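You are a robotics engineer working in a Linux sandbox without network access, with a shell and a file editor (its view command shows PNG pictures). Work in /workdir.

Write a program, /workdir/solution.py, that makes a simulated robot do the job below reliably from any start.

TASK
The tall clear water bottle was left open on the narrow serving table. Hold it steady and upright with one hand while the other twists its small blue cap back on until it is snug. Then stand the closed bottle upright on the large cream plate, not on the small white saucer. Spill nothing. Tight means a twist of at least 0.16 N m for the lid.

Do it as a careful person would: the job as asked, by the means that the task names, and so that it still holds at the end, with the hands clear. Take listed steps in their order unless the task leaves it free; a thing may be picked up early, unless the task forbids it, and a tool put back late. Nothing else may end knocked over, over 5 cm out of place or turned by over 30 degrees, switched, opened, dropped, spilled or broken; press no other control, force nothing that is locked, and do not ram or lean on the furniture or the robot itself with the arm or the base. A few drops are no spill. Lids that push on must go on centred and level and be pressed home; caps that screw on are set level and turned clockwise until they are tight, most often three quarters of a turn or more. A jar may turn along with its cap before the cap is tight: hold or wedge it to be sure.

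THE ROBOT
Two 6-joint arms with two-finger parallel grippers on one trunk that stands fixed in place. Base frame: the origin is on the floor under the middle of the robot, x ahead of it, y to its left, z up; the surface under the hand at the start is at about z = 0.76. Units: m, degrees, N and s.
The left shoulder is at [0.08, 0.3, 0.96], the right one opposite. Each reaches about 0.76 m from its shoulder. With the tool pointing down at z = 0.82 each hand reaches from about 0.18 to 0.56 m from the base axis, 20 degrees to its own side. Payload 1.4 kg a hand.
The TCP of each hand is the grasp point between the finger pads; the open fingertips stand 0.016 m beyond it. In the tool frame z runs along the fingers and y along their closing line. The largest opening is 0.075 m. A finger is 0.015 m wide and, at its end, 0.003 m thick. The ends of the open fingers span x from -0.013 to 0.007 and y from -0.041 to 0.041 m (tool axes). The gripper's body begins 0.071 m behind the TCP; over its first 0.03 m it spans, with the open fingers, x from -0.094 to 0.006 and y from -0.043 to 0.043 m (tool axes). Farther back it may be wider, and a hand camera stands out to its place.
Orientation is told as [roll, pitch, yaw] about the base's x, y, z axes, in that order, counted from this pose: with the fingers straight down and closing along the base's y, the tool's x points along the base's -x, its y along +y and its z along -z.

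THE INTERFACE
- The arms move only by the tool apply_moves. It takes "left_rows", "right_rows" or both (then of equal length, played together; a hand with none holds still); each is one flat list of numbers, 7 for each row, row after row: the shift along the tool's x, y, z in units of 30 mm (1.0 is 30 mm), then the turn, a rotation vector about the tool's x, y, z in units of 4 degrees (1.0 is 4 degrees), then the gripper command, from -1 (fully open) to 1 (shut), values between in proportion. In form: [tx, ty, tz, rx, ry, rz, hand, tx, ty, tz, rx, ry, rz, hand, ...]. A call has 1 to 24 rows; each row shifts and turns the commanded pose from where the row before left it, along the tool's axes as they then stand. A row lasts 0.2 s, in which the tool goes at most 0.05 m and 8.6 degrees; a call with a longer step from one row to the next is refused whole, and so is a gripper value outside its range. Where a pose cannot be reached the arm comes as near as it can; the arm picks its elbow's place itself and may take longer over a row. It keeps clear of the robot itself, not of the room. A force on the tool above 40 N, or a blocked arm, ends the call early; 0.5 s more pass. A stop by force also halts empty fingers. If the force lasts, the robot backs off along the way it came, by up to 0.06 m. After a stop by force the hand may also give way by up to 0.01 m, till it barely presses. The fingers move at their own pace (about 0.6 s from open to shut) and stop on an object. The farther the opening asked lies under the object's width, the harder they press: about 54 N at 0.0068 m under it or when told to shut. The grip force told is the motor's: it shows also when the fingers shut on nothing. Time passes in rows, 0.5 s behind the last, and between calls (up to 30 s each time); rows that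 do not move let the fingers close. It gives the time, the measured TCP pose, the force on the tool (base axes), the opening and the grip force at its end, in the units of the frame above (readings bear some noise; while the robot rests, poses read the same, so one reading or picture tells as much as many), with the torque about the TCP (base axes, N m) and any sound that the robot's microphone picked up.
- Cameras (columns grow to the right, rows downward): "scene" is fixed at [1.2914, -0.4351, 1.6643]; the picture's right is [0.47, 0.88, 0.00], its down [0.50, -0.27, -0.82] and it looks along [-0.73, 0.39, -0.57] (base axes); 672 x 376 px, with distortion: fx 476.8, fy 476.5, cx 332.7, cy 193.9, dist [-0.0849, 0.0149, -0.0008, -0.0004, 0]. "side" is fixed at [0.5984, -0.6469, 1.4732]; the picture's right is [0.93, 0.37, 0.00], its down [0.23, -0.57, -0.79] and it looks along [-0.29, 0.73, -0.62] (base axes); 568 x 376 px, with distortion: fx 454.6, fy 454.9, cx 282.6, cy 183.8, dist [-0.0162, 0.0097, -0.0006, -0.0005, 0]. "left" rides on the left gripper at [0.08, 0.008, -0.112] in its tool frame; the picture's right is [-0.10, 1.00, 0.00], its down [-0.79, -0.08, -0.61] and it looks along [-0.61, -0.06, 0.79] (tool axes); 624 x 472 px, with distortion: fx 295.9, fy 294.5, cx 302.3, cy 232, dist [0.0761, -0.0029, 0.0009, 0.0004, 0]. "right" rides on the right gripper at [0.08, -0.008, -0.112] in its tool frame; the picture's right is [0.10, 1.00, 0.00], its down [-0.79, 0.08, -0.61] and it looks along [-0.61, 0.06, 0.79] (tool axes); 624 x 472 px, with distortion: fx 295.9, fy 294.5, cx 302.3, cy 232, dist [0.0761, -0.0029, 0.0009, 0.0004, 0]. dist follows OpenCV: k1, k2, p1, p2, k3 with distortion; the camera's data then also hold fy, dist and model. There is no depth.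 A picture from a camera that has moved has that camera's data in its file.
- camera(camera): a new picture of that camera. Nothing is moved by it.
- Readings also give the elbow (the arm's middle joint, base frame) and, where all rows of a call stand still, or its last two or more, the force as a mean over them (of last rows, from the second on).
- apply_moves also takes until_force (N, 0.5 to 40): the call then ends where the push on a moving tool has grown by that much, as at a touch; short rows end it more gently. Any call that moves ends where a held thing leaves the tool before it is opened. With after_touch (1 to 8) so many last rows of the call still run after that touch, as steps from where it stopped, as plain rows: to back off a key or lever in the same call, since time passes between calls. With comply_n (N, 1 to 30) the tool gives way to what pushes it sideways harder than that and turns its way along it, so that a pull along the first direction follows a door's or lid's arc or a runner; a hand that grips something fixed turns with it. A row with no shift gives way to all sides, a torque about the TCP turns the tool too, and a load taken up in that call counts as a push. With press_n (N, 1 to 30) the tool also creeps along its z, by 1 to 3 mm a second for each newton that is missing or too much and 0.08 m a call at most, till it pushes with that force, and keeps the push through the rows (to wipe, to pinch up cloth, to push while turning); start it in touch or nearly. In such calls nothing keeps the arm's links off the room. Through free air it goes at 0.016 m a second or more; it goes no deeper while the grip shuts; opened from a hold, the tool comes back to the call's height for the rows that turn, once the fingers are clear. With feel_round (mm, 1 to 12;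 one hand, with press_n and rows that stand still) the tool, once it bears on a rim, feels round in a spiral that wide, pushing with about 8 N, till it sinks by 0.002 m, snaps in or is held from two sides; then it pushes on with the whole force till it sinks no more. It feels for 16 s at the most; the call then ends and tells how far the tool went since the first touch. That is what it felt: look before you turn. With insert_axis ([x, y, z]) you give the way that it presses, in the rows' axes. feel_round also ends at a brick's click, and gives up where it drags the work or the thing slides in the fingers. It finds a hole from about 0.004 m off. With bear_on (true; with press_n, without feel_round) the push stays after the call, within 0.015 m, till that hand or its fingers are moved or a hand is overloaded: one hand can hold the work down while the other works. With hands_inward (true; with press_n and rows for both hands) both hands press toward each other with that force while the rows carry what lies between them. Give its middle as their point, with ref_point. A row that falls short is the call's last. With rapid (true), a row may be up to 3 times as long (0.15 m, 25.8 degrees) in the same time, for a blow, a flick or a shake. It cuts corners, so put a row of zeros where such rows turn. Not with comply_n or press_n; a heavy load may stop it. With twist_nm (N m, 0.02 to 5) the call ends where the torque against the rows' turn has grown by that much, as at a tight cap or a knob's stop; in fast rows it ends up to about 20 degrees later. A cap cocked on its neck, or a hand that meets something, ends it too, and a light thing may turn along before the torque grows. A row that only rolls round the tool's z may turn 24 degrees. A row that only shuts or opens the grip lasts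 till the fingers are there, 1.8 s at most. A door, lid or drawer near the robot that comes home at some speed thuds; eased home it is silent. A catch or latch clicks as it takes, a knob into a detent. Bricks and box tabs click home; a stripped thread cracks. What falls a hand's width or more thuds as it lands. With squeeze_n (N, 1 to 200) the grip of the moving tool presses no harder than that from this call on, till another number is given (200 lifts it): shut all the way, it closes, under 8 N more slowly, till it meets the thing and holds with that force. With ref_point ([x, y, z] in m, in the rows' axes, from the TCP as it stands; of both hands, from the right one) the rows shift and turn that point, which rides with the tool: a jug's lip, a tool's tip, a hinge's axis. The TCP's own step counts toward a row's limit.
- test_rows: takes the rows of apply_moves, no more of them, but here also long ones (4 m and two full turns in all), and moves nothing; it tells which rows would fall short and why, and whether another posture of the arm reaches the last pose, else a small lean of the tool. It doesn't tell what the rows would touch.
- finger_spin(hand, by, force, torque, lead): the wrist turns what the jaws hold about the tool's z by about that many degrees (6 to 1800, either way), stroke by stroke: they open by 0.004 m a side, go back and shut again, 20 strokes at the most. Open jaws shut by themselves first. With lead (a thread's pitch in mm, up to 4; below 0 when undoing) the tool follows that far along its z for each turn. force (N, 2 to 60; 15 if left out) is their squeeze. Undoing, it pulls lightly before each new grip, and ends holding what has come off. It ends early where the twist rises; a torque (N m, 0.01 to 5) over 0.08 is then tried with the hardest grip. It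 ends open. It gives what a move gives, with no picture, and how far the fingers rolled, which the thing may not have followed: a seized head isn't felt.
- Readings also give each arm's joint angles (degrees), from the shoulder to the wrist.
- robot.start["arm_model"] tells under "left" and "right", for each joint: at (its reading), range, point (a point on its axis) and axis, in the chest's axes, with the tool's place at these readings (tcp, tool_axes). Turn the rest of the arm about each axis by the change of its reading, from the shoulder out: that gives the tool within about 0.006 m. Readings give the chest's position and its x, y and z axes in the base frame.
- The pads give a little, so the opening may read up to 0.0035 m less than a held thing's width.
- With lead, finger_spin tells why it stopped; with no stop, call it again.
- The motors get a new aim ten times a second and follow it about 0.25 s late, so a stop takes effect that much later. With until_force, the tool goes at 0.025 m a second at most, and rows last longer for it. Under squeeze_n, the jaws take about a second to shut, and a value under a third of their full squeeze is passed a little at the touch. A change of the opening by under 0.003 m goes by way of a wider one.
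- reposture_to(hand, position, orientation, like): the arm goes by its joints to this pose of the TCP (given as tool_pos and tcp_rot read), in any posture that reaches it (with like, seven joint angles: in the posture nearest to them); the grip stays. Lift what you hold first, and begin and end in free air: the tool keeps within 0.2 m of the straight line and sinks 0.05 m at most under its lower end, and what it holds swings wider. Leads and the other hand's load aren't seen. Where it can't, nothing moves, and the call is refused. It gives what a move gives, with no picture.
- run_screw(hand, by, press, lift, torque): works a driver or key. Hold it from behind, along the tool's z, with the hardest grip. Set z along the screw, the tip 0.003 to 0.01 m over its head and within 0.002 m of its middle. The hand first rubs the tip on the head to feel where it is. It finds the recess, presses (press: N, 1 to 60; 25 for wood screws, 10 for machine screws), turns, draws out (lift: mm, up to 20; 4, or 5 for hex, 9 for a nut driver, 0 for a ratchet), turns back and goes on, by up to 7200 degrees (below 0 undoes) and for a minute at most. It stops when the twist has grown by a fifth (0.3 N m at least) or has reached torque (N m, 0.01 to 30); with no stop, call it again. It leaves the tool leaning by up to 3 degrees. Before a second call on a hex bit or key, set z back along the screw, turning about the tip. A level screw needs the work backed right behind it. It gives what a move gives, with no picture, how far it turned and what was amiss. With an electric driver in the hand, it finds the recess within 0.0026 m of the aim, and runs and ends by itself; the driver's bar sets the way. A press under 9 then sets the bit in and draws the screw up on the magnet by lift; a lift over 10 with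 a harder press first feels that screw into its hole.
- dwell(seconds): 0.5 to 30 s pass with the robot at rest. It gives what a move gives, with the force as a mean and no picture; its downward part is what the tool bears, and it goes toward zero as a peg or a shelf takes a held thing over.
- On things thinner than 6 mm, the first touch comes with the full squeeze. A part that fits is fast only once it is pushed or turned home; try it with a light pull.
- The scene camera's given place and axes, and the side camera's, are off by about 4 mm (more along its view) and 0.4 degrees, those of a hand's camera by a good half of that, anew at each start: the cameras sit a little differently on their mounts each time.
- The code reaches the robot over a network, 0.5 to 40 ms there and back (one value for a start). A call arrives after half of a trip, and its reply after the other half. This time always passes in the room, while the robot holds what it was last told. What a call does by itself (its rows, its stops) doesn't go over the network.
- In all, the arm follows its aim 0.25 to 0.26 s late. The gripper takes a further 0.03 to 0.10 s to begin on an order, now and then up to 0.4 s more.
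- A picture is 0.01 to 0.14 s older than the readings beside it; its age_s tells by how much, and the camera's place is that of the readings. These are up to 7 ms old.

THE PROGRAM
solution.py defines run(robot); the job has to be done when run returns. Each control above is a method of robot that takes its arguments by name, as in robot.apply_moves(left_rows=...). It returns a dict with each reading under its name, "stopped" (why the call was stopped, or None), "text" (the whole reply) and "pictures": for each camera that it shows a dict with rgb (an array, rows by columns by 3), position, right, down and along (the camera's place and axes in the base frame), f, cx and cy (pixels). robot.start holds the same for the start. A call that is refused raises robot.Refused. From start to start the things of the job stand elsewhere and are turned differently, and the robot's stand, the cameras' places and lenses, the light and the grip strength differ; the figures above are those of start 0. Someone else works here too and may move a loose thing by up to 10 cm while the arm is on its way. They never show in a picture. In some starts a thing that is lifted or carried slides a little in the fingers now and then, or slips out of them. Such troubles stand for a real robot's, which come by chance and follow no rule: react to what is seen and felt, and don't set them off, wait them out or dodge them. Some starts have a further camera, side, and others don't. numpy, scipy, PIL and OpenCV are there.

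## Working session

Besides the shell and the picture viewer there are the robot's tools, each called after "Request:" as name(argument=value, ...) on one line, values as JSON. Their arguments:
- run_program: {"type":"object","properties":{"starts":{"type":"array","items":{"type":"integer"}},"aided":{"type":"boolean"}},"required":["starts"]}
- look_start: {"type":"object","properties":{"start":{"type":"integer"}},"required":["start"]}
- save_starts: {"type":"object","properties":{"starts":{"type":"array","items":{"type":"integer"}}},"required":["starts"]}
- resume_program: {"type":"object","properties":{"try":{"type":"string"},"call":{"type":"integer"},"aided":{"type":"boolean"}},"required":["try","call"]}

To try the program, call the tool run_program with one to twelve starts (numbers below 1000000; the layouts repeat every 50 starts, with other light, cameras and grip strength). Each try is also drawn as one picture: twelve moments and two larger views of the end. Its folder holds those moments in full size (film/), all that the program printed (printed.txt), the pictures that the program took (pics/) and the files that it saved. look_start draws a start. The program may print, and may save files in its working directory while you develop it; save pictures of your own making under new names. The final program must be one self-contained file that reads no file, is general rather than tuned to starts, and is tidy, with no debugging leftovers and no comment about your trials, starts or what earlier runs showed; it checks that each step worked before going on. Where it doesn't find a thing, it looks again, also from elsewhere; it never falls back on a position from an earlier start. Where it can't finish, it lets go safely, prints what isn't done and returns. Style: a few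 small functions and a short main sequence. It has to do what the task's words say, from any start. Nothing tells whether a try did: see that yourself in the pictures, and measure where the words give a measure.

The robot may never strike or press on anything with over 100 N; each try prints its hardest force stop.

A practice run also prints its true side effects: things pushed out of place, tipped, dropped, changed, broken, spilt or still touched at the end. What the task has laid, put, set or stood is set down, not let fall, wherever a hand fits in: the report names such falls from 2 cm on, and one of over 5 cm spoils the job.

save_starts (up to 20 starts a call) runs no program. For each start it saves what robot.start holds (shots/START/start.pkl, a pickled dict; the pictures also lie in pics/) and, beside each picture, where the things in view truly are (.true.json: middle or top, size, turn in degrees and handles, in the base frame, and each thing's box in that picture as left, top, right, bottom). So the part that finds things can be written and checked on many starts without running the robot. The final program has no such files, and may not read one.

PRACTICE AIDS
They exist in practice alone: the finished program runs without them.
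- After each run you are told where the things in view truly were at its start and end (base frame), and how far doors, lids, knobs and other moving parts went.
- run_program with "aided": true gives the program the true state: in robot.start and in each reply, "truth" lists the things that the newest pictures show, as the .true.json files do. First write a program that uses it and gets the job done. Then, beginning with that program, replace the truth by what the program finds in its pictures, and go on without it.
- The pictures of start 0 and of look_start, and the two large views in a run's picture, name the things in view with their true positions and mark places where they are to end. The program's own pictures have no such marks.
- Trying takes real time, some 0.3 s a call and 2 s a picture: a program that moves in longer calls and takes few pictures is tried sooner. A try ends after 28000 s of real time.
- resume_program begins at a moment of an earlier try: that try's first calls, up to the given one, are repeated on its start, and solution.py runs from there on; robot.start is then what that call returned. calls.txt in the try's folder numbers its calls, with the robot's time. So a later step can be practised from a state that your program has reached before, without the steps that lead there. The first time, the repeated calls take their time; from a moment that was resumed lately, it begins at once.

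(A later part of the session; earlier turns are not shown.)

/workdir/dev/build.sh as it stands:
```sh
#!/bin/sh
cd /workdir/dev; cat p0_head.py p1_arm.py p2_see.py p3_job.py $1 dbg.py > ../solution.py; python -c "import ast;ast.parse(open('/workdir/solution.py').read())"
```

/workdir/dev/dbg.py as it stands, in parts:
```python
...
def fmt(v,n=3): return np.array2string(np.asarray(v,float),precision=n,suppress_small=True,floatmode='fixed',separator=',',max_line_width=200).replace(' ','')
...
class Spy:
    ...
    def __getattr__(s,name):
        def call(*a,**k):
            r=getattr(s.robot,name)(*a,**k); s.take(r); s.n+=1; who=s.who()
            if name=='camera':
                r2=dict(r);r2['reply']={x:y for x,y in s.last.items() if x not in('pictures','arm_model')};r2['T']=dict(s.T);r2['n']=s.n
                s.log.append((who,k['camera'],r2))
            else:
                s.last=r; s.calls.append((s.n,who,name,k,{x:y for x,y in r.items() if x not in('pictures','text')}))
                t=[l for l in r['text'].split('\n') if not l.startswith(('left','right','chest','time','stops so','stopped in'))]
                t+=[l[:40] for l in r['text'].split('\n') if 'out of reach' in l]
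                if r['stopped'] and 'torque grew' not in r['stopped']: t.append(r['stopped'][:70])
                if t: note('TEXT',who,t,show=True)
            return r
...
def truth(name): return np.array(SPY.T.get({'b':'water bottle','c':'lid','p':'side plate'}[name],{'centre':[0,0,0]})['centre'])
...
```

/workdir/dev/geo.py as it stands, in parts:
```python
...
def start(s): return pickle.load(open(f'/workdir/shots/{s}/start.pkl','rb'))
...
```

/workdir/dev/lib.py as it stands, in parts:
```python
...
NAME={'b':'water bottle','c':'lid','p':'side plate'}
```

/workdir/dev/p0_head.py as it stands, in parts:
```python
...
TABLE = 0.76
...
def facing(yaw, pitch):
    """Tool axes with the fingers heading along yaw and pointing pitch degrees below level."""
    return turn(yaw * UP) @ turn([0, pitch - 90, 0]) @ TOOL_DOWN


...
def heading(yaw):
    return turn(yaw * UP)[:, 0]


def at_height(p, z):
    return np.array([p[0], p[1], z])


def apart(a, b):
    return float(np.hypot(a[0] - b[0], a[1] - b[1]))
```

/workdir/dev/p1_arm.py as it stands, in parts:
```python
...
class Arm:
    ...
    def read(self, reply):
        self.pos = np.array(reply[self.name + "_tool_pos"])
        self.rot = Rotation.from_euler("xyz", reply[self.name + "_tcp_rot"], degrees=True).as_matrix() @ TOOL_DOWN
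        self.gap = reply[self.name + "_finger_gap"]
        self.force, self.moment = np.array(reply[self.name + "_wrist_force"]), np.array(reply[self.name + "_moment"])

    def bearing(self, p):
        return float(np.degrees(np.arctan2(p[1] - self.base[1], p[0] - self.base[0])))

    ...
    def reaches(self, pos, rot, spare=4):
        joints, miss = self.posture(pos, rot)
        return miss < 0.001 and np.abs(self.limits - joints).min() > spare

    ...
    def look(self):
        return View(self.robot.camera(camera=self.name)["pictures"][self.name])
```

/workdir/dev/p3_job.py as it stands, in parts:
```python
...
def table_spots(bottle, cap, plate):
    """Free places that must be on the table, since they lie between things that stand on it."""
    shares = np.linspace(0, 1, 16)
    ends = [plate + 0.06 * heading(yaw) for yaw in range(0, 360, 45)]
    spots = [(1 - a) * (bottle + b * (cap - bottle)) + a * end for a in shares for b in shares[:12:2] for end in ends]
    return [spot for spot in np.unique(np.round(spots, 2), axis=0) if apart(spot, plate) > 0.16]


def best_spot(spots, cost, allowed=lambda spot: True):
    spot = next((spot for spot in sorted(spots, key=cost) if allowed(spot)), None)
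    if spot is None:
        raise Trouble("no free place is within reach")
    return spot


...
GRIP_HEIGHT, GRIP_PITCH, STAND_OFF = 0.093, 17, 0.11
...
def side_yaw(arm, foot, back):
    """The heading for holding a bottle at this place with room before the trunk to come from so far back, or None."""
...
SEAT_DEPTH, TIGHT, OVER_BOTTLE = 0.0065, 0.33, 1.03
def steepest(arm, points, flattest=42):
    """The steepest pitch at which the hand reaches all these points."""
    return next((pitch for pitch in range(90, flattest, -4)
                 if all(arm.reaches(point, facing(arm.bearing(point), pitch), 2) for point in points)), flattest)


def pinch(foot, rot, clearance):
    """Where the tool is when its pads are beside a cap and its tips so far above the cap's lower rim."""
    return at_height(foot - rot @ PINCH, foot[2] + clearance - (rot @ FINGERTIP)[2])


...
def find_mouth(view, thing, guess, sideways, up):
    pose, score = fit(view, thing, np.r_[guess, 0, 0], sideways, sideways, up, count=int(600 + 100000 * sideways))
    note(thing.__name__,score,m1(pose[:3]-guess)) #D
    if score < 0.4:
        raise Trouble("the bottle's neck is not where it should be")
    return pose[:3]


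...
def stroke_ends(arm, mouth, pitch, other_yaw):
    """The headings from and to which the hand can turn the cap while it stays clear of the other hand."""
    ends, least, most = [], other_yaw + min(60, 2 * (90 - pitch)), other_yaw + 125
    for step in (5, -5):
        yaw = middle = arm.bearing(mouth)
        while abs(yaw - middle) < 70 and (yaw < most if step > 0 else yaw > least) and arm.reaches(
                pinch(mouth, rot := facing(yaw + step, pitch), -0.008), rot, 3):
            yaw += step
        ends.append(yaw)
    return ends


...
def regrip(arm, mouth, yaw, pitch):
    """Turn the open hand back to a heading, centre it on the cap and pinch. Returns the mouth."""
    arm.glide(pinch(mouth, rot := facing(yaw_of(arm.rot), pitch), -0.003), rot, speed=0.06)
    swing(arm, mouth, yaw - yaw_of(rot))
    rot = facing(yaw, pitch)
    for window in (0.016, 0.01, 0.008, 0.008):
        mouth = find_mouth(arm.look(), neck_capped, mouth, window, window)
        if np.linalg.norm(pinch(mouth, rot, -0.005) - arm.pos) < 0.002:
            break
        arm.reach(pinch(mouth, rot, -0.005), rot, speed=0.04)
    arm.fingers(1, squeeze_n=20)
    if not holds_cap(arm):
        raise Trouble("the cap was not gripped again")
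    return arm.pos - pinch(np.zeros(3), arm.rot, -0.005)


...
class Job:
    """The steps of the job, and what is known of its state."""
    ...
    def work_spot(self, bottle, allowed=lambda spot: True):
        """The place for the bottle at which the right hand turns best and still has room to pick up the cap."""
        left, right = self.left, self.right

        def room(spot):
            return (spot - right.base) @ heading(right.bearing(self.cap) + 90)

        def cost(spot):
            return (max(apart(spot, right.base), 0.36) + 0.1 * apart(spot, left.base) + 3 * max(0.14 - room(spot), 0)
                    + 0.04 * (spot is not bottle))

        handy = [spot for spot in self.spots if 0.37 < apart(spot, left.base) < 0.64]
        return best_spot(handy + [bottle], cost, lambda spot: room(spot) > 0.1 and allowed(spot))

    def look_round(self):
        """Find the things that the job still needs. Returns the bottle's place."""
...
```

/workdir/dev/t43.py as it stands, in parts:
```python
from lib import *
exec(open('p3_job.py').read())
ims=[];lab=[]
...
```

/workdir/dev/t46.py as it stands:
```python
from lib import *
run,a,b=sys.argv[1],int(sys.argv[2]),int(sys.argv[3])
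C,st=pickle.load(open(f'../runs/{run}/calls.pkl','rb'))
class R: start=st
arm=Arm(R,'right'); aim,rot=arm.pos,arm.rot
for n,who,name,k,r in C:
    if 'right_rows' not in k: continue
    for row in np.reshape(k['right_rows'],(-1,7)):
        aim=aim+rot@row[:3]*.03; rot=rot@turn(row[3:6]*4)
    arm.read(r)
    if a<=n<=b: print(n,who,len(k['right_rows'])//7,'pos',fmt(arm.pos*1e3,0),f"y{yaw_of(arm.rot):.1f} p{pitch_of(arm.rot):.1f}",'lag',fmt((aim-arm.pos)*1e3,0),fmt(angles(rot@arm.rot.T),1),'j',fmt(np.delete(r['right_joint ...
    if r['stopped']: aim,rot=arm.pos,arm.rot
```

```bash
cd /workdir/dev; mkdir -p bak4; cp p?_*.py dbg.py bak4/; python - <<'E'
import re
s=open('p1_arm.py').read()
s=s.replace("return miss < 0.001 and np.abs(self.limits - joints).min() > spare","return miss < 0.001 and (np.abs(self.limits - joints) > spare).all()")
open('p1_arm.py','w').write(s)
s=open('p3_job.py').read()
s=s.replace('''    """The headings from and to which the hand can turn the cap while it stays clear of the other hand."""
''','''    """The headings from and to which the hand can turn the cap, with the elbow well bent and clear of the other hand."""
''')
s=s.replace("pinch(mouth, rot := facing(yaw + step, pitch), -0.008), rot, 3):","pinch(mouth, rot := facing(yaw + step, pitch), -0.008), rot, [3, 3, 18, 3, 3, 3]):")
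s=s.replace('''    for window in (0.016, 0.01, 0.008, 0.008):
        mouth = find_mouth(arm.look(), neck_capped, mouth, window, window)
        if np.linalg.norm(pinch(mouth, rot, -0.005) - arm.pos) < 0.002:
            break
''','''    for window in (0.018, 0.014, 0.008, 0.008):
        mouth = find_mouth(arm.look(), neck_capped, mouth, window, window)
        if np.linalg.norm(pinch(mouth, rot, -0.005) - arm.pos) < 0.002:
            break
''')
open('p3_job.py','w').write(s)
s=open('dbg.py').read()
s=s.replace("'chest','time',","'chest','time','head',")
open('dbg.py','w').write(s)
E
cat > t48.py <<'E'
from lib import *
import re
exec(compile(re.sub(r'.*#D\n','',open('p3_job.py').read()),'p3','exec'))
class Rb: pass
rb=Rb();rb.start=geo.start(0)
for s in range(0,50):
    J=Job(rb);L,R=J.left,J.right
    T=geo.truth(s);b,c,p=(at_height(T[NAME[k]]['centre'],TABLE) for k in 'bcp')
    J.cap,J.plate,J.spots=c,p,table_spots(b,c,p)
    w=J.work_spot(b); m=at_height(w,.973); ly=side_yaw(L,w,.075)
    ends = {pitch: stroke_ends(R, m, pitch, ly) for pitch in range(90, 41, -6)}
    pitch = max(ends, key=lambda pitch: min(ends[pitch][0] - ends[pitch][1], 110) + 0.5 * pitch)
    print(s,fmt(w[:2],2),f"r {apart(w,R.base):.2f} ly {ly:.0f} pitch {pitch} ends",np.round(ends[pitch]),'range',round(ends[pitch][0]-ends[pitch][1]),'cap pitch',steepest(R, [at_height(w + 0.015 * heading(R.bearing(w)), OVER_BOTTLE)]))
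E
timeout 550 python t48.py
```

```text
0 [0.45,-0.04] r 0.47 ly -41 pitch 72 ends [79. -6.] range 85 cap pitch 66
1 [0.41,-0.17] r 0.37 ly -53 pitch 84 ends [ 75. -45.] range 120 cap pitch 78
2 [0.51,-0.15] r 0.47 ly -45 pitch 66 ends [73. -2.] range 75 cap pitch 62
3 [0.44,-0.15] r 0.41 ly -50 pitch 78 ends [ 77. -28.] range 105 cap pitch 74
4 [0.50,-0.10] r 0.48 ly -42 pitch 66 ends [74.  4.] range 70 cap pitch 62
5 [0.36,-0.10] r 0.36 ly -53 pitch 84 ends [ 74. -36.] range 110 cap pitch 78
6 [0.51,-0.10] r 0.49 ly -42 pitch 66 ends [69.  4.] range 65 cap pitch 62
7 [0.35,-0.14] r 0.33 ly -56 pitch 90 ends [ 69. -41.] range 110 cap pitch 78
8 [0.49,-0.01] r 0.52 ly -36 pitch 48 ends [89. 19.] range 70 cap pitch 54
9 [0.43,-0.04] r 0.46 ly -42 pitch 72 ends [ 85. -10.] range 95 cap pitch 66
10 [0.42,-0.11] r 0.41 ly -48 pitch 78 ends [ 77. -28.] range 105 cap pitch 74
11 [0.50,-0.16] r 0.46 ly -46 pitch 72 ends [ 68. -12.] range 80 cap pitch 66
12 [0.47,-0.19] r 0.42 ly -50 pitch 78 ends [ 75. -30.] range 105 cap pitch 70Traceback (most recent call last):
  File "/workdir/dev/t48.py", line 11, in <module>
    ends = {pitch: stroke_ends(R, m, pitch, ly) for pitch in range(90, 41, -6)}
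                   ~~~~~~~~~~~^^^^^^^^^^^^^^^^^
  File "p3", line 313, in stroke_ends
TypeError: unsupported operand type(s) for +: 'NoneType' and 'int'
```

```bash
cd /workdir/dev; cat > t48.py <<'E'
from lib import *
import re
exec(compile(re.sub(r'.*#D\n','',open('p3_job.py').read()),'p3','exec'))
class Rb: pass
rb=Rb();rb.start=geo.start(0)
for s in range(13,50):
    J=Job(rb);L,R=J.left,J.right
    T=geo.truth(s);b,c,p=(at_height(T[NAME[k]]['centre'],TABLE) for k in 'bcp')
    J.cap,J.plate,J.spots=c,p,table_spots(b,c,p)
    w=J.work_spot(b); m=at_height(w,.973); ly=side_yaw(L,w,.075); l2=side_yaw(L,w,STAND_OFF)
    if ly is None or l2 is None:
        print(s,'NONE',ly,l2,fmt(b),fmt(w),fmt(c),fmt(p),apart(w,L.base)); w=J.work_spot(b,lambda q:side_yaw(L,q,STAND_OFF) is not None);m=at_height(w,.973); ly=side_yaw(L,w,.075)
    ends = {pitch: stroke_ends(R, m, pitch, ly) for pitch in range(90, 41, -6)}
    pitch = max(ends, key=lambda pitch: min(ends[pitch][0] - ends[pitch][1], 110) + 0.5 * pitch)
    print(s,fmt(w[:2],2),f"r {apart(w,R.base):.2f} ly {ly:.0f} pitch {pitch} ends",np.round(ends[pitch]),'range',round(ends[pitch][0]-ends[pitch][1]),'cap pitch',steepest(R, [at_height(w + 0.015 * heading(R.bearing(w)), OVER_BOTTLE)]))
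E
timeout 550 python t48.py
```

```text
13 NONE None None [0.290,0.161,0.760] [0.290,0.161,0.760] [0.520,0.088,0.760] [0.041,0.595,0.760] 0.2687913875108352
13 [0.41,0.15] r 0.57 ly 7 pitch 42 ends [97. 52.] range 45 cap pitch 46
14 [0.40,-0.20] r 0.35 ly -56 pitch 84 ends [ 71. -44.] range 115 cap pitch 78
15 [0.50,-0.12] r 0.48 ly -43 pitch 66 ends [78.  3.] range 75 cap pitch 62
16 [0.44,-0.21] r 0.39 ly -53 pitch 84 ends [ 73. -42.] range 115 cap pitch 74
17 [0.49,-0.03] r 0.50 ly -38 pitch 54 ends [87. 17.] range 70 cap pitch 58
18 NONE None None [0.532,-0.336,0.760] [0.532,-0.336,0.760] [0.480,-0.483,0.760] [0.576,0.184,0.760] 0.7920904051937506
18 [0.51,-0.15] r 0.47 ly -45 pitch 66 ends [73. -2.] range 75 cap pitch 62
19 [0.38,-0.16] r 0.34 ly -56 pitch 90 ends [ 73. -47.] range 120 cap pitch 78
20 [0.40,-0.12] r 0.39 ly -50 pitch 84 ends [ 78. -42.] range 120 cap pitch 74
21 [0.53,-0.13] r 0.50 ly -42 pitch 48 ends [85. 15.] range 70 cap pitch 58
22 [0.51,0.03] r 0.56 ly -31 pitch 42 ends [86. 26.] range 60 cap pitch 46
23 [0.45,-0.12] r 0.43 ly -47 pitch 78 ends [ 80. -25.] range 105 cap pitch 70
24 [0.46,0.16] r 0.61 ly -4 pitch 42 ends [74. 49.] range 25 cap pitch 42
25 [0.46,-0.16] r 0.42 ly -49 pitch 78 ends [ 79. -26.] range 105 cap pitch 70
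26 [0.40,-0.18] r 0.36 ly -55 pitch 84 ends [ 74. -46.] range 120 cap pitch 78
27 [0.47,-0.13] r 0.44 ly -47 pitch 72 ends [ 83. -12.] range 95 cap pitch 70
28 [0.45,-0.19] r 0.41 ly -51 pitch 78 ends [ 76. -29.] range 105 cap pitch 74
29 [0.41,-0.15] r 0.38 ly -52 pitch 84 ends [ 73. -42.] range 115 cap pitch 74
30 [0.46,-0.13] r 0.43 ly -47 pitch 78 ends [ 73. -27.] range 100 cap pitch 70
31 [0.45,-0.14] r 0.42 ly -49 pitch 78 ends [ 78. -27.] range 105 cap pitch 70
32 [0.41,-0.19] r 0.36 ly -55 pitch 84 ends [ 72. -48.] range 120 cap pitch 78
33 [0.48,-0.06] r 0.48 ly -41 pitch 66 ends [80.  5.] range 75 cap pitch 62
34 [0.49,-0.08] r 0.48 ly -42 pitch 66 ends [82.  2.] range 80 cap pitch 62
35 [0.43,-0.16] r 0.40 ly -51 pitch 84 ends [ 76. -39.] range 115 cap pitch 74
36 [0.47,-0.19] r 0.43 ly -50 pitch 78 ends [ 70. -30.] range 100 cap pitch 70
37 [0.40,-0.19] r 0.36 ly -55 pitch 84 ends [ 73. -47.] range 120 cap pitch 78
38 [0.43,-0.15] r 0.40 ly -50 pitch 78 ends [ 77. -28.] range 105 cap pitch 74
39 [0.48,-0.12] r 0.46 ly -45 pitch 72 ends [ 73. -12.] range 85 cap pitch 66
40 [0.34,-0.11] r 0.34 ly -55 pitch 90 ends [ 74. -36.] range 110 cap pitch 78
41 [0.41,-0.17] r 0.37 ly -53 pitch 84 ends [ 75. -45.] range 120 cap pitch 78
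42 [0.40,-0.18] r 0.36 ly -55 pitch 84 ends [ 74. -46.] range 120 cap pitch 78
43 [0.47,-0.21] r 0.42 ly -51 pitch 78 ends [ 73. -27.] range 100 cap pitch 70
44 [0.34,-0.09] r 0.35 ly -54 pitch 84 ends [ 72. -33.] range 105 cap pitch 78
45 [0.40,-0.11] r 0.39 ly -50 pitch 84 ends [ 79. -41.] range 120 cap pitch 74
46 [0.39,0.12] r 0.53 ly -59 pitch 42 ends [67. -3.] range 70 cap pitch 54
47 [0.45,-0.03] r 0.48 ly -40 pitch 66 ends [90.  5.] range 85 cap pitch 62
48 NONE None None [0.529,-0.364,0.760] [0.529,-0.364,0.760] [0.530,-0.560,0.760] [0.547,0.190,0.760] 0.8130127981772488
48 [0.51,-0.15] r 0.47 ly -45 pitch 66 ends [73. -2.] range 75 cap pitch 62
49 [0.52,-0.10] r 0.50 ly -41 pitch 48 ends [88. 18.] range 70 cap pitch 58
```

```bash
cd /workdir/dev; python - <<'E'
s=open('p3_job.py').read()
old='''        return best_spot(handy + [bottle], cost, lambda spot: room(spot) > 0.1 and allowed(spot))
'''
new='''        return best_spot(handy + [bottle], cost, lambda spot: room(spot) > 0.1 and allowed(spot)
                         and (spot is bottle or side_yaw(left, spot, STAND_OFF) is not None))
'''
assert old in s
s=s.replace(old,new)
open('p3_job.py','w').write(s)
E
./build.sh
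```

```text
(no output)
```

Request:
run_program(starts=[274,296,263,258,267,271,272,268,298,299,257,259], aided=true)

```text
start 274: the program ran to its end; ended at 305 s after 255 calls; force stops 0; side effects: none; picture: runs/047_start274/film.png
truly, at the start (base frame, m): water bottle middle [0.575, 0.04, 0.866], turned 93.0 degrees; side plate middle [0.364, 0.363, 0.77], turned 55.0 degrees; cloth napkin middle [0.724, 0.369, 0.768]; lid middle [0.669, -0.061, 0.766], turned -45.0 degrees; paper tissue middle [0.498, 0.655, 0.763]
truly, at the end (base frame, m): water bottle middle [0.37, 0.357, 0.873], turned 179.0 degrees; side plate middle [0.364, 0.363, 0.77], turned 55.0 degrees; lid middle [0.37, 0.357, 0.976], turned 157.0 degrees
[117 p30] SEATED after 7 want [0.8,0.0] B[488,107,867]t1 C[489,107,973]t1y-21
[217 p47] stroke True 14.08 [np.float64(-0.19), np.float64(0.17), np.float64(0.37)] 30.8 B[489,106,867]t1 C[490,106,970]t1y75
[219 p47] turned 268.79
[249 p61] end 0.92 [4.200,-1.600] [6,-6] B[370,357,873]t0 C[370,357,976]t0y157
[255 p63] time 304.8
Done.

start 296: the program ran to its end; ended at 332 s after 285 calls; force stops 7, the hardest at 40 N; side effects: none; picture: runs/047_start296/film.png
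truly, at the start (base frame, m): water bottle middle [0.467, 0.014, 0.866], turned -110.0 degrees; side plate middle [0.124, 0.58, 0.77], turned -2.0 degrees; lid middle [0.617, 0.062, 0.766], turned -45.0 degrees; cloth napkin middle [0.759, 0.405, 0.768]; paper tissue middle [0.533, 0.69, 0.763]
truly, at the end (base frame, m): water bottle middle [0.13, 0.575, 0.873], turned 46.0 degrees; side plate middle [0.124, 0.58, 0.77], turned -2.0 degrees; lid middle [0.13, 0.575, 0.976], turned -109.0 degrees
pped in row 3 (right hand): the force on the tool passed its limit at 40 N (the readings are from after the stop); the commanded pose is now the measured one B[388,124,867]t0 C[617,62,766]t0y-45
[68 p23] TEXT park ['stopped in row 3 (right hand): the force on the tool passed its limit ']
Trouble: stopped in row 3 (right hand): the force on the tool passed its limit at 40 N (the readings are from after the stop); the commanded pose is now the measured one
[68 p23] TROUBLE stopped in row 3 (right hand): the force on the tool passed its limit at 40 N (the readings are from after the stop); the commanded pose is now the measured one B[388,124,867]t0 C[617,62,766]t0y-45
[69 p23] TEXT park ['stopped in row 3 (right hand): the force on the tool passed its limit ']
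Trouble: stopped in row 3 (right hand): the force on the tool passed its limit at 40 N (the readings are from after the stop); the commanded pose is now the measured one
[69 p23] TROUBLE stopped in row 3 (right hand): the force on the tool passed its limit at 40 N (the readings are from after the stop); the commanded pose is now the measured one B[388,124,867]t0 C[617,62,766]t0y-45
[72 p25] TEXT park ['stopped in row 3 (right hand): the force on the tool passed its limit ']
Trouble: stopped in row 3 (right hand): the force on the tool passed its limit at 40 N (the readings are from after the stop); the commanded pose is now the measured one
[72 p25] TROUBLE stopped in row 3 (right hand): the force on the tool passed its limit at 40 N (the readings are from after the stop); the commanded pose is now the measured one B[388,124,867]t0 C[617,62,766]t0y-45
[74 p25] TEXT park ['stopped in row 2 (right hand): the force on the tool passed its limit ']
Trouble: stopped in row 2 (right hand): the force on the tool passed its limit at 40 N (the readings are from after the stop); the commanded pose is now the measured one
[74 p25] TROUBLE stopped in row 2 (right hand): the force on the tool passed its limit at 40 N (the readings are from after the stop); the commanded pose is now the measured one B[388,124,867]t0 C[617,62,766]t0y-45
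[79 p27] RESYNC right [-2,-2,-9]
[141 p40] SEATED after 3 want [0.5,0.0] B[388,124,867]t0 C[388,124,973]t0y-26
[228 p56] stroke True 25.08 [np.float64(-0.16), np.float64(0.34)] 30.5 B[387,123,867]t0 C[387,123,970]t0y69
[230 p56] turned 265.87
[247 p64] watch 0.65 7.2 -1.9 true 7.7
[278 p79] end 0.84 [0.300,-1.100] [6,-5] B[130,575,873]t0 C[130,575,976]t0y-109
[285 p81] time 332.0
Done.

start 263: the program ran to its end; ended at 379 s after 290 calls; force stops 0; side effects: none; picture: runs/047_start263/film.png
truly, at the start (base frame, m): water bottle middle [0.29, 0.161, 0.866], turned 62.0 degrees; side plate middle [0.041, 0.595, 0.77], turned -178.0 degrees; lid middle [0.52, 0.088, 0.766], turned -45.0 degrees; cloth napkin middle [0.724, 0.369, 0.768]; paper tissue middle [0.498, 0.655, 0.763]
truly, at the end (base frame, m): water bottle middle [0.054, 0.576, 0.873], turned -137.0 degrees; side plate middle [0.041, 0.595, 0.77], turned -178.0 degrees; lid middle [0.054, 0.576, 0.976], turned -99.0 degrees
[47 p12] SLID 55 58.7 B[290,154,868]t5 C[520,88,766]t0y-45
Trouble: the bottle slipped in the hand
[49 p12] TROUBLE the bottle slipped in the hand B[290,163,866]t0 C[520,88,766]t0y-45
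[169 p43] SEATED after 1 want [0.5,0.0] B[419,152,867]t0 C[419,152,973]t1y-29
[231 p54] stroke True 26.25 [np.float64(-0.18), np.float64(0.33)] 30.3 B[419,150,867]t2 C[421,146,971]t2y69
[233 p54] turned 270.58
[240 p57] watch 0.54 27.8 0.0 true 29.6
[242 p58] watch 0.48 28.5 27.8 true 28.7
[283 p78] end 0.82 [0.500,-0.100] [13,-19] B[54,576,873]t0 C[54,576,976]t0y-99
[290 p80] time 379.1
Done.

start 258: the program ran to its end; ended at 244 s after 213 calls; force stops 0; side effects: none; picture: runs/047_start258/film.png
truly, at the start (base frame, m): water bottle middle [0.487, -0.011, 0.866], turned 119.0 degrees; side plate middle [0.412, 0.409, 0.77], turned -75.0 degrees; lid middle [0.48, -0.195, 0.766], turned -90.0 degrees; cloth napkin middle [0.823, -0.251, 0.768]
truly, at the end (base frame, m): water bottle middle [0.41, 0.407, 0.873], turned -151.0 degrees; side plate middle [0.412, 0.409, 0.77], turned -75.0 degrees; lid middle [0.41, 0.407, 0.976], turned 122.0 degrees
[98 p22] SEATED after 3 want [0.2,-0.5] B[487,-12,867]t0 C[486,-12,973]t1y-68
[166 p35] stroke True 39.46 [np.float64(-0.21), np.float64(0.36)] 30.3 B[485,-17,867]t0 C[484,-17,970]t0y31
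[168 p35] turned 259.43
[207 p53] end 0.93 [0.200,1.100] [-2,-2] B[410,407,873]t0 C[410,407,976]t0y122
[213 p55] time 243.5
Done.

start 267: the program ran to its end; ended at 243 s after 201 calls; force stops 0; side effects: none; picture: runs/047_start267/film.png
truly, at the start (base frame, m): water bottle middle [0.486, -0.031, 0.866], turned 135.0 degrees; side plate middle [0.571, 0.304, 0.77], turned -169.0 degrees; lid middle [0.58, -0.201, 0.766], turned -90.0 degrees
truly, at the end (base frame, m): water bottle middle [0.584, 0.3, 0.873], turned 166.0 degrees; side plate middle [0.571, 0.304, 0.77], turned -169.0 degrees; lid middle [0.584, 0.3, 0.976], turned 51.0 degrees
[99 p23] SEATED after 4 want [-1.0,0.0] B[485,-33,867]t0 C[486,-33,973]t0y-71
[161 p34] stroke True 48.83 [np.float64(-0.15), np.float64(0.25), np.float64(0.3), np.float64(0.32), np.float64(0.41)] 30.6 B[485,-34,867]t2 C[482,-31,971]t2y17
[163 p34] turned 270.09
[195 p49] end 0.93 [4.500,-1.200] [13,-4] B[584,300,873]t0 C[584,300,976]t0y51
[201 p51] time 242.5
Done.

start 271: the program ran to its end; ended at 283 s after 254 calls; force stops 0; side effects: none; picture: runs/047_start271/film.png
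truly, at the start (base frame, m): water bottle middle [0.505, -0.244, 0.866], turned -79.0 degrees; side plate middle [0.669, 0.359, 0.77], turned 48.0 degrees; lid middle [0.63, -0.28, 0.766], turned -90.0 degrees
truly, at the end (base frame, m): water bottle middle [0.661, 0.343, 0.873], turned -16.0 degrees; side plate middle [0.669, 0.359, 0.77], turned 48.0 degrees; lid middle [0.661, 0.343, 0.976], turned 70.0 degrees
[104 p25] SEATED after 1 want [0.5,0.0] B[530,-133,867]t0 C[530,-133,973]t0y-79
[208 p42] stroke True 47.7 [np.float64(-0.14), np.float64(0.27), np.float64(0.29), np.float64(0.42)] 31.0 B[530,-135,867]t1 C[529,-134,970]t1y15
[210 p42] turned 263.02
[248 p60] end 0.9 [-0.900,0.800] [-8,-16] B[661,343,873]t0 C[661,343,976]t0y70
[254 p62] time 282.5
Done.

start 272: the program ran to its end; ended at 250 s after 207 calls; force stops 0; side effects: none; picture: runs/047_start272/film.png
truly, at the start (base frame, m): water bottle middle [0.51, 0.033, 0.866], turned -123.0 degrees; side plate middle [0.495, 0.46, 0.77], turned -11.0 degrees; lid middle [0.48, -0.155, 0.766], turned -90.0 degrees; cloth napkin middle [0.823, -0.201, 0.768]
truly, at the end (base frame, m): water bottle middle [0.505, 0.457, 0.873], turned -74.0 degrees; side plate middle [0.495, 0.46, 0.77], turned -11.0 degrees; lid middle [0.505, 0.457, 0.976], turned 72.0 degrees
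[95 p22] SEATED after 2 want [0.5,0.0] B[510,31,867]t1 C[509,30,973]t1y-73
[163 p36] stroke True 39.29 [np.float64(-0.04), np.float64(0.29), np.float64(0.23), np.float64(0.34)] 30.7 B[510,31,867]t0 C[510,31,970]t0y22
[165 p36] turned 265.14
[201 p53] end 0.83 [-0.700,1.300] [10,-3] B[505,457,873]t0 C[505,457,976]t0y72
[207 p55] time 249.6
Done.

start 268: the program ran to its end; ended at 302 s after 243 calls; force stops 0; side effects: none; picture: runs/047_start268/film.png
truly, at the start (base frame, m): water bottle middle [0.532, -0.336, 0.866], turned 174.0 degrees; side plate middle [0.576, 0.184, 0.77], turned 154.0 degrees; lid middle [0.48, -0.483, 0.766], turned -90.0 degrees
truly, at the end (base frame, m): water bottle middle [0.568, 0.18, 0.873], turned -127.0 degrees; side plate middle [0.576, 0.184, 0.77], turned 154.0 degrees; lid middle [0.568, 0.18, 0.976], turned 79.0 degrees
[129 p33] SEATED after 2 want [-0.2,-0.2] B[505,-155,867]t0 C[506,-155,973]t0y-48
[202 p47] stroke True 13.58 [np.float64(-0.17), np.float64(0.26), np.float64(0.32), np.float64(0.43)] 30.9 B[505,-156,867]t0 C[505,-156,970]t0y42
[204 p47] turned 271.85
[237 p62] end 0.85 [-1.000,-1.100] [-8,-4] B[568,180,873]t0 C[568,180,976]t0y79
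[243 p64] time 301.5
Done.

start 298: the program ran to its end; ended at 399 s after 313 calls; force stops 0; side effects: none; picture: runs/047_start298/film.png
truly, at the start (base frame, m): water bottle middle [0.529, -0.364, 0.866], turned -20.0 degrees; side plate middle [0.547, 0.19, 0.77], turned -74.0 degrees; lid middle [0.53, -0.56, 0.766], turned -90.0 degrees
truly, at the end (base frame, m): water bottle middle [0.565, 0.187, 0.873], turned 31.0 degrees; side plate middle [0.547, 0.19, 0.77], turned -74.0 degrees; lid middle [0.565, 0.187, 0.976], turned 79.0 degrees
[46 p12] SLID 67 45.1 B[513,-362,868]t6 C[530,-560,766]t0y-90
Trouble: the bottle slipped in the hand
[48 p12] TROUBLE the bottle slipped in the hand B[525,-363,866]t0 C[530,-560,766]t0y-90
[95 p25] SLID 62 52.0 B[518,-362,868]t6 C[530,-560,766]t0y-90
Trouble: the bottle slipped in the hand
[97 p25] TROUBLE the bottle slipped in the hand B[528,-363,866]t0 C[530,-560,766]t0y-90
[222 p59] SEATED after 1 want [0.2,-0.2] B[511,-147,867]t0 C[510,-147,973]t0y-43
[271 p68] stroke True 25.15 [np.float64(-0.19), np.float64(0.3), np.float64(0.31), np.float64(0.37)] 30.4 B[511,-149,867]t1 C[511,-150,970]t1y51
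[273 p68] turned 267.45
[282 p72] watch 0.73 8.2 0.0 true 8.8
[307 p84] end 0.89 [-2.400,2.200] [18,-3] B[565,187,873]t0 C[565,187,976]t0y79
[313 p86] time 398.5
Done.

start 299: the program ran to its end; ended at 198 s after 173 calls; force stops 30, the hardest at 40 N; side effects: none; picture: runs/047_start299/film.png
truly, at the start (base frame, m): water bottle middle [0.524, -0.267, 0.866], turned -38.0 degrees; side plate middle [0.569, 0.377, 0.77], turned -44.0 degrees; lid middle [0.63, -0.229, 0.766], turned -90.0 degrees
truly, at the end (base frame, m): water bottle middle [0.54, -0.1, 0.866], turned -23.0 degrees; side plate middle [0.569, 0.377, 0.77], turned -44.0 degrees; lid middle [0.63, -0.229, 0.766], turned -90.0 degrees; cloth napkin middle [0.973, -0.201, 0.768]
right hand): the force on the tool passed its limit ']
Trouble: stopped in row 3 (right hand): the force on the tool passed its limit at 40 N (the readings are from after the stop); the commanded pose is now the measured one
[159 p56] TROUBLE stopped in row 3 (right hand): the force on the tool passed its limit at 40 N (the readings are from after the stop); the commanded pose is now the measured one B[541,-100,867]t1 C[630,-229,766]t0y-90
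[160 p56] TEXT park ['stopped in row 3 (right hand): the force on the tool passed its limit ']
Trouble: stopped in row 3 (right hand): the force on the tool passed its limit at 40 N (the readings are from after the stop); the commanded pose is now the measured one
[160 p56] TROUBLE stopped in row 3 (right hand): the force on the tool passed its limit at 40 N (the readings are from after the stop); the commanded pose is now the measured one B[541,-100,867]t1 C[630,-229,766]t0y-90
[163 p58] TEXT park ['stopped in row 3 (right hand): the force on the tool passed its limit ']
Trouble: stopped in row 3 (right hand): the force on the tool passed its limit at 40 N (the readings are from after the stop); the commanded pose is now the measured one
[163 p58] TROUBLE stopped in row 3 (right hand): the force on the tool passed its limit at 40 N (the readings are from after the stop); the commanded pose is now the measured one B[541,-100,867]t1 C[630,-229,766]t0y-90
[164 p58] TEXT park ['stopped in row 3 (right hand): the force on the tool passed its limit ']
Trouble: stopped in row 3 (right hand): the force on the tool passed its limit at 40 N (the readings are from after the stop); the commanded pose is now the measured one
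[164 p58] TROUBLE stopped in row 3 (right hand): the force on the tool passed its limit at 40 N (the readings are from after the stop); the commanded pose is now the measured one B[541,-100,867]t1 C[630,-229,766]t0y-90
[169 p58] RESYNC left [-5,3,-7]
[171 p58] TEXT park ['stopped in row 3 (right hand): the force on the tool passed its limit ']
Trouble: stopped in row 3 (right hand): the force on the tool passed its limit at 40 N (the readings are from after the stop); the commanded pose is now the measured one
[171 p58] TROUBLE stopped in row 3 (right hand): the force on the tool passed its limit at 40 N (the readings are from after the stop); the commanded pose is now the measured one B[540,-100,866]t0 C[630,-229,766]t0y-90
[173 p60] time 197.5
Not done: the bottle is not on the plate and its cap is not tight.

start 257: the program ran to its end; ended at 225 s after 180 calls; force stops 0; side effects: none; picture: runs/047_start257/film.png
truly, at the start (base frame, m): water bottle middle [0.351, -0.138, 0.866], turned -115.0 degrees; side plate middle [0.511, 0.396, 0.77], turned 1.0 degrees; lid middle [0.48, -0.284, 0.766], turned -90.0 degrees; cloth napkin middle [0.823, -0.251, 0.768]
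truly, at the end (base frame, m): water bottle middle [0.511, 0.393, 0.873], turned -45.0 degrees; side plate middle [0.511, 0.396, 0.77], turned 1.0 degrees; lid middle [0.511, 0.393, 0.976], turned 100.0 degrees
[93 p22] SEATED after 3 want [0.0,0.0] B[352,-138,867]t0 C[353,-139,973]t0y-63
[127 p29] stroke True 93.93 [np.float64(-0.1), np.float64(0.26), np.float64(0.32), np.float64(0.37)] 30.8 B[351,-141,867]t2 C[351,-144,971]t2y29
[129 p29] turned 268.59
[174 p50] end 0.9 [-0.200,2.400] [0,-3] B[511,393,873]t0 C[511,393,976]t0y100
[180 p52] time 225.0
Done.

start 259: the program ran to its end; ended at 249 s after 201 calls; force stops 0; side effects: none; picture: runs/047_start259/film.png
truly, at the start (base frame, m): water bottle middle [0.435, -0.035, 0.866], turned -164.0 degrees; side plate middle [0.533, 0.281, 0.77], turned 113.0 degrees; lid middle [0.53, -0.243, 0.766], turned -90.0 degrees
truly, at the end (base frame, m): water bottle middle [0.549, 0.276, 0.873], turned -119.0 degrees; side plate middle [0.533, 0.281, 0.77], turned 113.0 degrees; lid middle [0.549, 0.276, 0.976], turned 78.0 degrees
[91 p21] SEATED after 2 want [0.0,-0.2] B[436,-35,867]t0 C[437,-34,973]t0y-63
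[134 p30] stroke True 39.37 [np.float64(-0.16), np.float64(0.26), np.float64(0.35)] 30.7 B[436,-36,867]t0 C[436,-36,970]t0y34
[136 p30] turned 263.53
[142 p32] TEXT bear ['stopped in row 7 (left hand): the held thing left the tool; the comman']
[143 p32] SLID 78 29.5 B[422,-22,868]t5 C[415,-16,971]t5y35
Trouble: the bottle slipped in the hand
[143 p32] TROUBLE the bottle slipped in the hand B[422,-22,868]t5 C[415,-16,971]t5y35
[195 p52] end 0.83 [-3.300,-0.100] [16,-5] B[549,276,873]t0 C[549,276,976]t0y78
[201 p54] time 249.3
Done.
```

```bash
cd /workdir; grep -n -m3 -B12 'TROUBLE' runs/047_start299/notes.txt | cut -c1-220 | head -40; cd dev; timeout 100 python t46.py 047_start299 1 75 | cut -c1-220
```

```text
3-[29 p10] first 0.83 [-4,6,46] [-3.300,0.800] B[524,-267,866]t0 C[630,-229,766]t0y-90
4-[33 p11] close 0.83 [-8,11,44] [-4.800,-1.100] B[524,-267,866]t0 C[630,-229,766]t0y-90
5-[37 p12] close 0.84 [-3,11,42] [-7.200,-1.000] B[524,-267,866]t0 C[630,-229,766]t0y-90
6-[42 p12] before B[524,-267,866]t0 C[630,-229,766]t0y-90
7-[43 p12] grip 61.5 [510,-264,892] B[524,-268,867]t0 C[630,-229,766]t0y-90
8-[44 p12] carry 0 4.4 [1,1,-8] lag [11,0,39] 61.5 B[524,-268,880]t1 C[630,-229,766]t0y-90
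9-[45 p13] watch 0.59 5.8 0.0 true 3.2
10-[46 p13] TEXT bear ['stopped in row 6 (right hand): the arm was blocked; the commanded pose']
11-[46 p13] carry 0.2 4.53 [-8,-1,-23] lag [0,0,0] 61.6 B[518,-237,868]t4 C[630,-229,766]t0y-90
12-[47 p13] carry 0.25 4.53 [9,0,22] lag [2,3,10] 61.7 B[541,-203,909]t5 C[630,-229,766]t0y-90
13-[49 p13] TEXT bear ['stopped in row 5 (right hand): the arm was blocked; the commanded pose']
14-[50 p13] SLID 0 61.7 B[529,-218,867]t1 C[630,-229,766]t0y-90
15:[52 p13] TROUBLE the bottle slipped in the hand B[530,-218,866]t0 C[630,-229,766]t0y-90
--
21-[95 p26] before B[530,-218,866]t0 C[630,-229,766]t0y-90
22-[96 p26] grip 61.3 [513,-219,877] B[529,-218,867]t0 C[630,-229,766]t0y-90
23-[97 p26] carry 0 4.4 [1,-1,-20] lag [7,-9,63] 61.3 B[527,-219,867]t2 C[630,-229,766]t0y-90
24-[98 p27] watch 0.7 1.0 0.0 true 4.6
25-[99 p27] carry 0.33 5.0 [0,-3,-16] lag [10,-8,63] 61.3 B[533,-183,872]t2 C[630,-229,766]t0y-90
26-[100 p28] watch 0.67 0.4 0.0 true 3.2
27-[101 p28] TEXT bear ['stopped in row 6 (left hand): the arm was blocked; the commanded pose ']
28-[101 p28] carry 0.5 5.45 [-5,-2,-25] lag [0,0,0] 61.6 B[536,-141,868]t3 C[630,-229,766]t0y-90
29-[102 p28] carry 1.0 5.45 [3,-5,-5] lag [9,-6,52] 61.0 B[546,-106,885]t1 C[630,-229,766]t0y-90
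30-[103 p29] watch 0.7 -0.3 0.0 true 1.6
31-[104 p29] set down [-2,1,1] -2 61.0 B[541,-100,867]t1 C[630,-229,766]t0y-90
32-[107 p30] cap 0.96 [44,13,52] [-7.800,-3.000] 69 B[541,-100,867]t1 C[630,-229,766]t0y-90
33:[107 p30] TROUBLE the cap has been moved B[541,-100,867]t1 C[630,-229,766]t0y-90
34-[108 p30] TEXT park ['stopped in row 3 (right hand): the force on the tool passed its limit ']
35:[108 p30] TROUBLE stopped in row 3 (right hand): the force on the tool passed its limit at 40 N (the readings are from after the stop); the commanded pose is now the measured one B[541,-100,867]t1 C[630,-229,766]t0y-9
1 park 3 pos [396.,-299.,910.] y0.2 p90.0 lag [3.,-0.,7.] [0.0,-0.9,-0.0] j [-0.1,25.3,89.5,65.3,89.6,-0.3] cmd [0.0,-0.6,-0.9,0.5,-0.0,0.0] 
2 park 7 pos [397.,-300.,1045.] y0.2 p66.3 lag [2.,1.,5.] [-0.1,-1.3,-0.0] j [-0.1,3.3,86.9,66.1,89.8,-0.2] cmd [0.2,-0.5,-0.3,-0.5,0.1,0.1] 
3 park 5 pos [298.,-387.,1080.] y-19.2 p69.8 lag [-3.,1.,0.] [0.1,0.2,-0.8] j [-20.0,-8.8,89.3,79.3,89.8,-0.7] cmd [0.0,-0.4,0.3,0.3,0.2,0.7] 
9 park 15 pos [238.,-123.,1081.] y44.5 p62.4 lag [-1.,-0.,-1.] [0.3,-0.2,0.5] j [44.9,-16.0,96.3,72.0,90.3,0.4] cmd [0.1,-0.6,0.8,-0.5,-0.3,-0.4] 
11 park 8 pos [306.,-255.,1079.] y10.8 p69.6 lag [1.,-2.,1.] [-0.3,0.4,-0.8] j [10.3,-9.7,90.3,79.1,89.6,-0.4] cmd [-0.3,0.5,-0.7,0.5,0.4,0.4] 
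13 park 8 pos [287.,-406.,1080.] y-24.4 p71.7 lag [-0.,1.,-0.] [0.1,0.3,-0.6] j [-25.2,-7.6,87.9,81.4,89.8,-0.7] cmd [0.2,0.2,-0.2,0.2,0.2,0.7] 
19 park 2 pos [295.,-386.,1079.] y-20.3 p70.4 lag [-0.,1.,1.] [-0.1,-0.4,0.3] j [-20.2,-8.8,89.5,79.7,90.1,0.1] cmd [0.2,-0.4,0.1,-0.1,-0.1,-0.1] 
21 take_bottle 1 pos [295.,-386.,1079.] y-20.3 p70.4 lag [-0.,1.,1.] [-0.1,-0.4,0.3] j [-20.2,-8.8,89.6,79.7,90.0,0.1] cmd [0.2,-0.4,-0.0,-0.1,0.0,-0.1] 
22 take_bottle 9 pos [382.,-283.,1023.] y2.7 p55.0 lag [0.,1.,-3.] [0.1,0.0,0.5] j [3.2,-11.1,109.0,47.1,90.3,0.3] cmd [0.0,-0.0,0.7,-0.6,-0.3,-0.3] 
26 take_bottle 8 pos [400.,-280.,891.] y3.4 p21.6 lag [-2.,-1.,-3.] [-0.0,0.4,-0.2] j [3.4,-8.7,165.2,-44.9,90.0,0.0] cmd [-0.2,0.4,0.3,-0.3,0.0,0.0] 
27 take_bottle 1 pos [398.,-281.,887.] y3.2 p22.1 lag [-1.,-0.,-1.] [-0.0,0.2,-0.1] j [3.1,-8.1,165.6,-45.4,89.8,-0.1] cmd [0.0,0.1,0.1,-0.0,0.2,0.1] 
28 take_bottle 1 pos [398.,-281.,887.] y3.2 p22.1 lag [-1.,-0.,-0.] [-0.0,0.1,-0.1] j [3.1,-8.1,165.5,-45.4,89.9,0.0] cmd [0.1,-0.1,0.1,0.2,0.2,0.0] 
30 take_bottle 4 pos [427.,-271.,894.] y3.2 p14.1 lag [2.,-0.,0.] [-0.2,-0.4,0.0] j [5.7,4.0,164.5,-64.4,92.6,-0.2] cmd [-0.1,0.8,-0.4,-0.8,-0.0,-0.2] 
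31 take_bottle 1 pos [429.,-271.,893.] y3.2 p13.8 lag [2.,-1.,1.] [-0.3,-0.3,0.0] j [5.6,5.0,164.3,-65.5,92.5,-0.2] cmd [-0.0,0.4,-0.5,-0.2,0.1,-0.4] 
32 take_bottle 1 pos [429.,-271.,893.] y3.3 p13.9 lag [3.,-1.,2.] [-0.3,-0.4,-0.1] j [5.6,4.9,164.2,-65.2,92.5,-0.4] cmd [-0.1,0.3,-0.5,-0.2,0.0,-0.3] 
34 take_bottle 3 pos [452.,-268.,892.] y3.1 p12.0 lag [2.,1.,-0.] [0.5,0.2,0.2] j [5.5,11.6,160.2,-69.8,92.3,0.8] cmd [-0.1,0.2,-0.6,0.6,-0.4,0.4] 
35 take_bottle 1 pos [454.,-268.,893.] y3.4 p12.0 lag [2.,1.,-1.] [0.2,0.3,0.0] j [5.2,11.5,159.8,-69.4,91.6,1.3] cmd [0.2,0.4,-0.6,0.6,0.1,0.3] 
36 take_bottle 1 pos [454.,-267.,892.] y3.5 p12.0 lag [1.,1.,-2.] [0.2,0.5,-0.2] j [5.3,11.8,159.7,-69.5,91.6,1.3] cmd [0.2,0.3,-0.5,0.7,0.3,0.3] 
38 take_bottle 4 pos [477.,-265.,890.] y3.4 p10.0 lag [3.,-1.,1.] [-0.1,-0.2,-0.2] j [5.3,18.0,155.4,-73.4,91.7,1.0] cmd [-0.0,0.4,-0.7,0.1,0.2,-0.1] 
39 take_bottle 1 pos [481.,-266.,892.] y3.3 p9.5 lag [2.,-0.,-1.] [-0.3,0.2,-0.2] j [5.1,18.2,154.7,-73.4,91.6,1.0] cmd [0.1,0.5,-0.5,0.3,0.4,-0.2] 
40 take_bottle 1 pos [480.,-266.,890.] y3.4 p9.8 lag [2.,-0.,-1.] [-0.0,0.1,-0.3] j [5.2,18.5,154.7,-73.4,91.7,0.6] cmd [0.1,0.3,-0.5,0.3,0.4,0.1] 
41 take_bottle 5 pos [507.,-264.,896.] y3.5 p9.3 lag [2.,-0.,-2.] [-0.0,0.5,-0.2] j [5.1,20.5,148.3,-69.5,91.5,0.8] cmd [-0.0,0.5,-0.7,0.7,0.2,0.1] 
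42 take_bottle 1 pos [510.,-264.,895.] y3.5 p9.4 lag [1.,-0.,-3.] [-0.1,0.8,-0.3] j [5.0,21.2,147.7,-69.5,91.5,0.8] cmd [0.1,0.2,-0.7,1.3,0.3,0.1] 
43 take_bottle 1 pos [510.,-264.,892.] y3.2 p10.1 lag [1.,-0.,-0.] [0.1,0.1,-0.0] j [5.1,21.2,147.4,-68.5,91.8,0.8] cmd [-0.0,0.2,-0.4,0.3,-0.0,0.1] 
44 bear 7 pos [511.,-264.,909.] y3.3 p10.8 lag [11.,0.,39.] [0.7,-7.2,-0.0] j [5.2,16.3,146.3,-61.8,91.9,0.8] cmd [-0.1,-2.1,-0.7,-4.3,-0.2,0.1] 
46 bear 6 pos [506.,-232.,895.] y7.4 p14.4 lag [20.,3.,54.] [1.6,-10.9,0.2] j [9.2,17.1,145.2,-57.9,91.5,0.9] cmd [-0.2,-1.7,-1.6,-7.7,-0.2,-0.1] stopped in row 6 (right hand):
47 bear 11 pos [525.,-196.,940.] y11.9 p5.3 lag [2.,3.,10.] [0.8,-1.8,0.2] j [12.8,16.9,141.9,-63.5,91.0,0.3] cmd [0.2,-0.2,-0.3,-1.4,-0.1,0.4] 
48 bear 5 pos [510.,-215.,916.] y10.1 p12.9 lag [6.,1.,19.] [0.8,-3.0,-0.3] j [11.0,14.2,143.5,-54.8,90.8,0.4] cmd [0.0,-1.4,-0.6,-1.1,0.3,0.4] 
49 bear 5 pos [508.,-214.,894.] y10.2 p13.5 lag [7.,-0.,17.] [0.8,-3.6,-0.3] j [11.2,18.8,144.6,-59.9,90.8,0.6] cmd [-0.2,-0.4,-0.5,-2.8,0.3,0.2] stopped in row 5 (right hand):
50 bear 5 pos [515.,-214.,893.] y10.0 p9.8 lag [0.,-0.,-4.] [0.2,0.1,-0.1] j [11.1,22.9,144.7,-67.9,91.1,0.5] cmd [-0.1,1.1,0.0,-1.0,-0.0,0.3] 
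51 let_go 1 pos [516.,-214.,894.] y10.1 p9.1 lag [-1.,-0.,-6.] [0.0,0.7,-0.2] j [10.9,23.2,144.8,-68.8,90.8,0.5] cmd [0.1,0.8,-0.1,-0.1,0.3,0.3] 
52 let_go 10 pos [443.,-226.,892.] y10.1 p9.7 lag [-2.,-1.,2.] [0.1,0.1,-0.2] j [11.4,14.1,162.1,-76.5,91.2,0.6] cmd [0.0,-1.0,0.2,0.9,0.3,0.2] 
53 park 3 pos [440.,-228.,921.] y10.0 p9.7 lag [1.,2.,3.] [0.1,0.1,-0.1] j [11.1,2.6,161.4,-64.3,91.0,0.6] cmd [0.3,-0.6,-0.7,1.4,0.5,0.2] 
54 park 7 pos [440.,-228.,1052.] y9.9 p33.7 lag [2.,1.,-2.] [-0.2,1.1,-0.1] j [11.2,-13.4,115.9,21.3,91.1,0.7] cmd [0.1,1.2,-1.1,0.9,0.1,0.1] 
55 park 10 pos [292.,-386.,1081.] y-19.7 p69.2 lag [3.,1.,-1.] [0.2,0.8,-0.3] j [-20.5,-10.3,90.4,79.1,89.6,-0.8] cmd [0.5,1.1,-0.8,0.5,0.4,0.8] 
56 park 1 pos [292.,-386.,1081.] y-19.7 p69.2 lag [3.,1.,-1.] [0.2,0.8,-0.3] j [-20.5,-10.3,90.4,79.1,89.6,-0.8] cmd [0.5,1.1,-0.8,0.5,0.4,0.8] 
60 park 15 pos [236.,-125.,1080.] y44.5 p61.9 lag [0.,2.,-0.] [0.5,0.6,0.5] j [45.5,-16.9,97.2,71.7,91.2,0.5] cmd [-0.5,0.3,-0.1,-0.2,-1.2,-0.5] 
62 park 8 pos [305.,-257.,1080.] y10.6 p69.0 lag [2.,0.,0.] [-0.1,1.0,-0.6] j [10.1,-10.5,90.8,78.7,89.9,-0.5] cmd [-0.1,1.3,-1.2,0.9,0.1,0.5] 
64 park 8 pos [286.,-405.,1080.] y-24.3 p71.1 lag [1.,-0.,0.] [0.3,0.9,-0.7] j [-25.1,-8.3,88.7,80.8,89.6,-0.8] cmd [0.1,0.9,-1.0,0.8,0.4,0.8] 
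70 park 2 pos [294.,-388.,1081.] y-20.5 p69.6 lag [1.,2.,-1.] [-0.1,0.5,0.5] j [-20.7,-9.4,89.6,79.5,89.6,-0.1] cmd [0.7,0.2,-0.0,0.1,0.4,0.1] 
```

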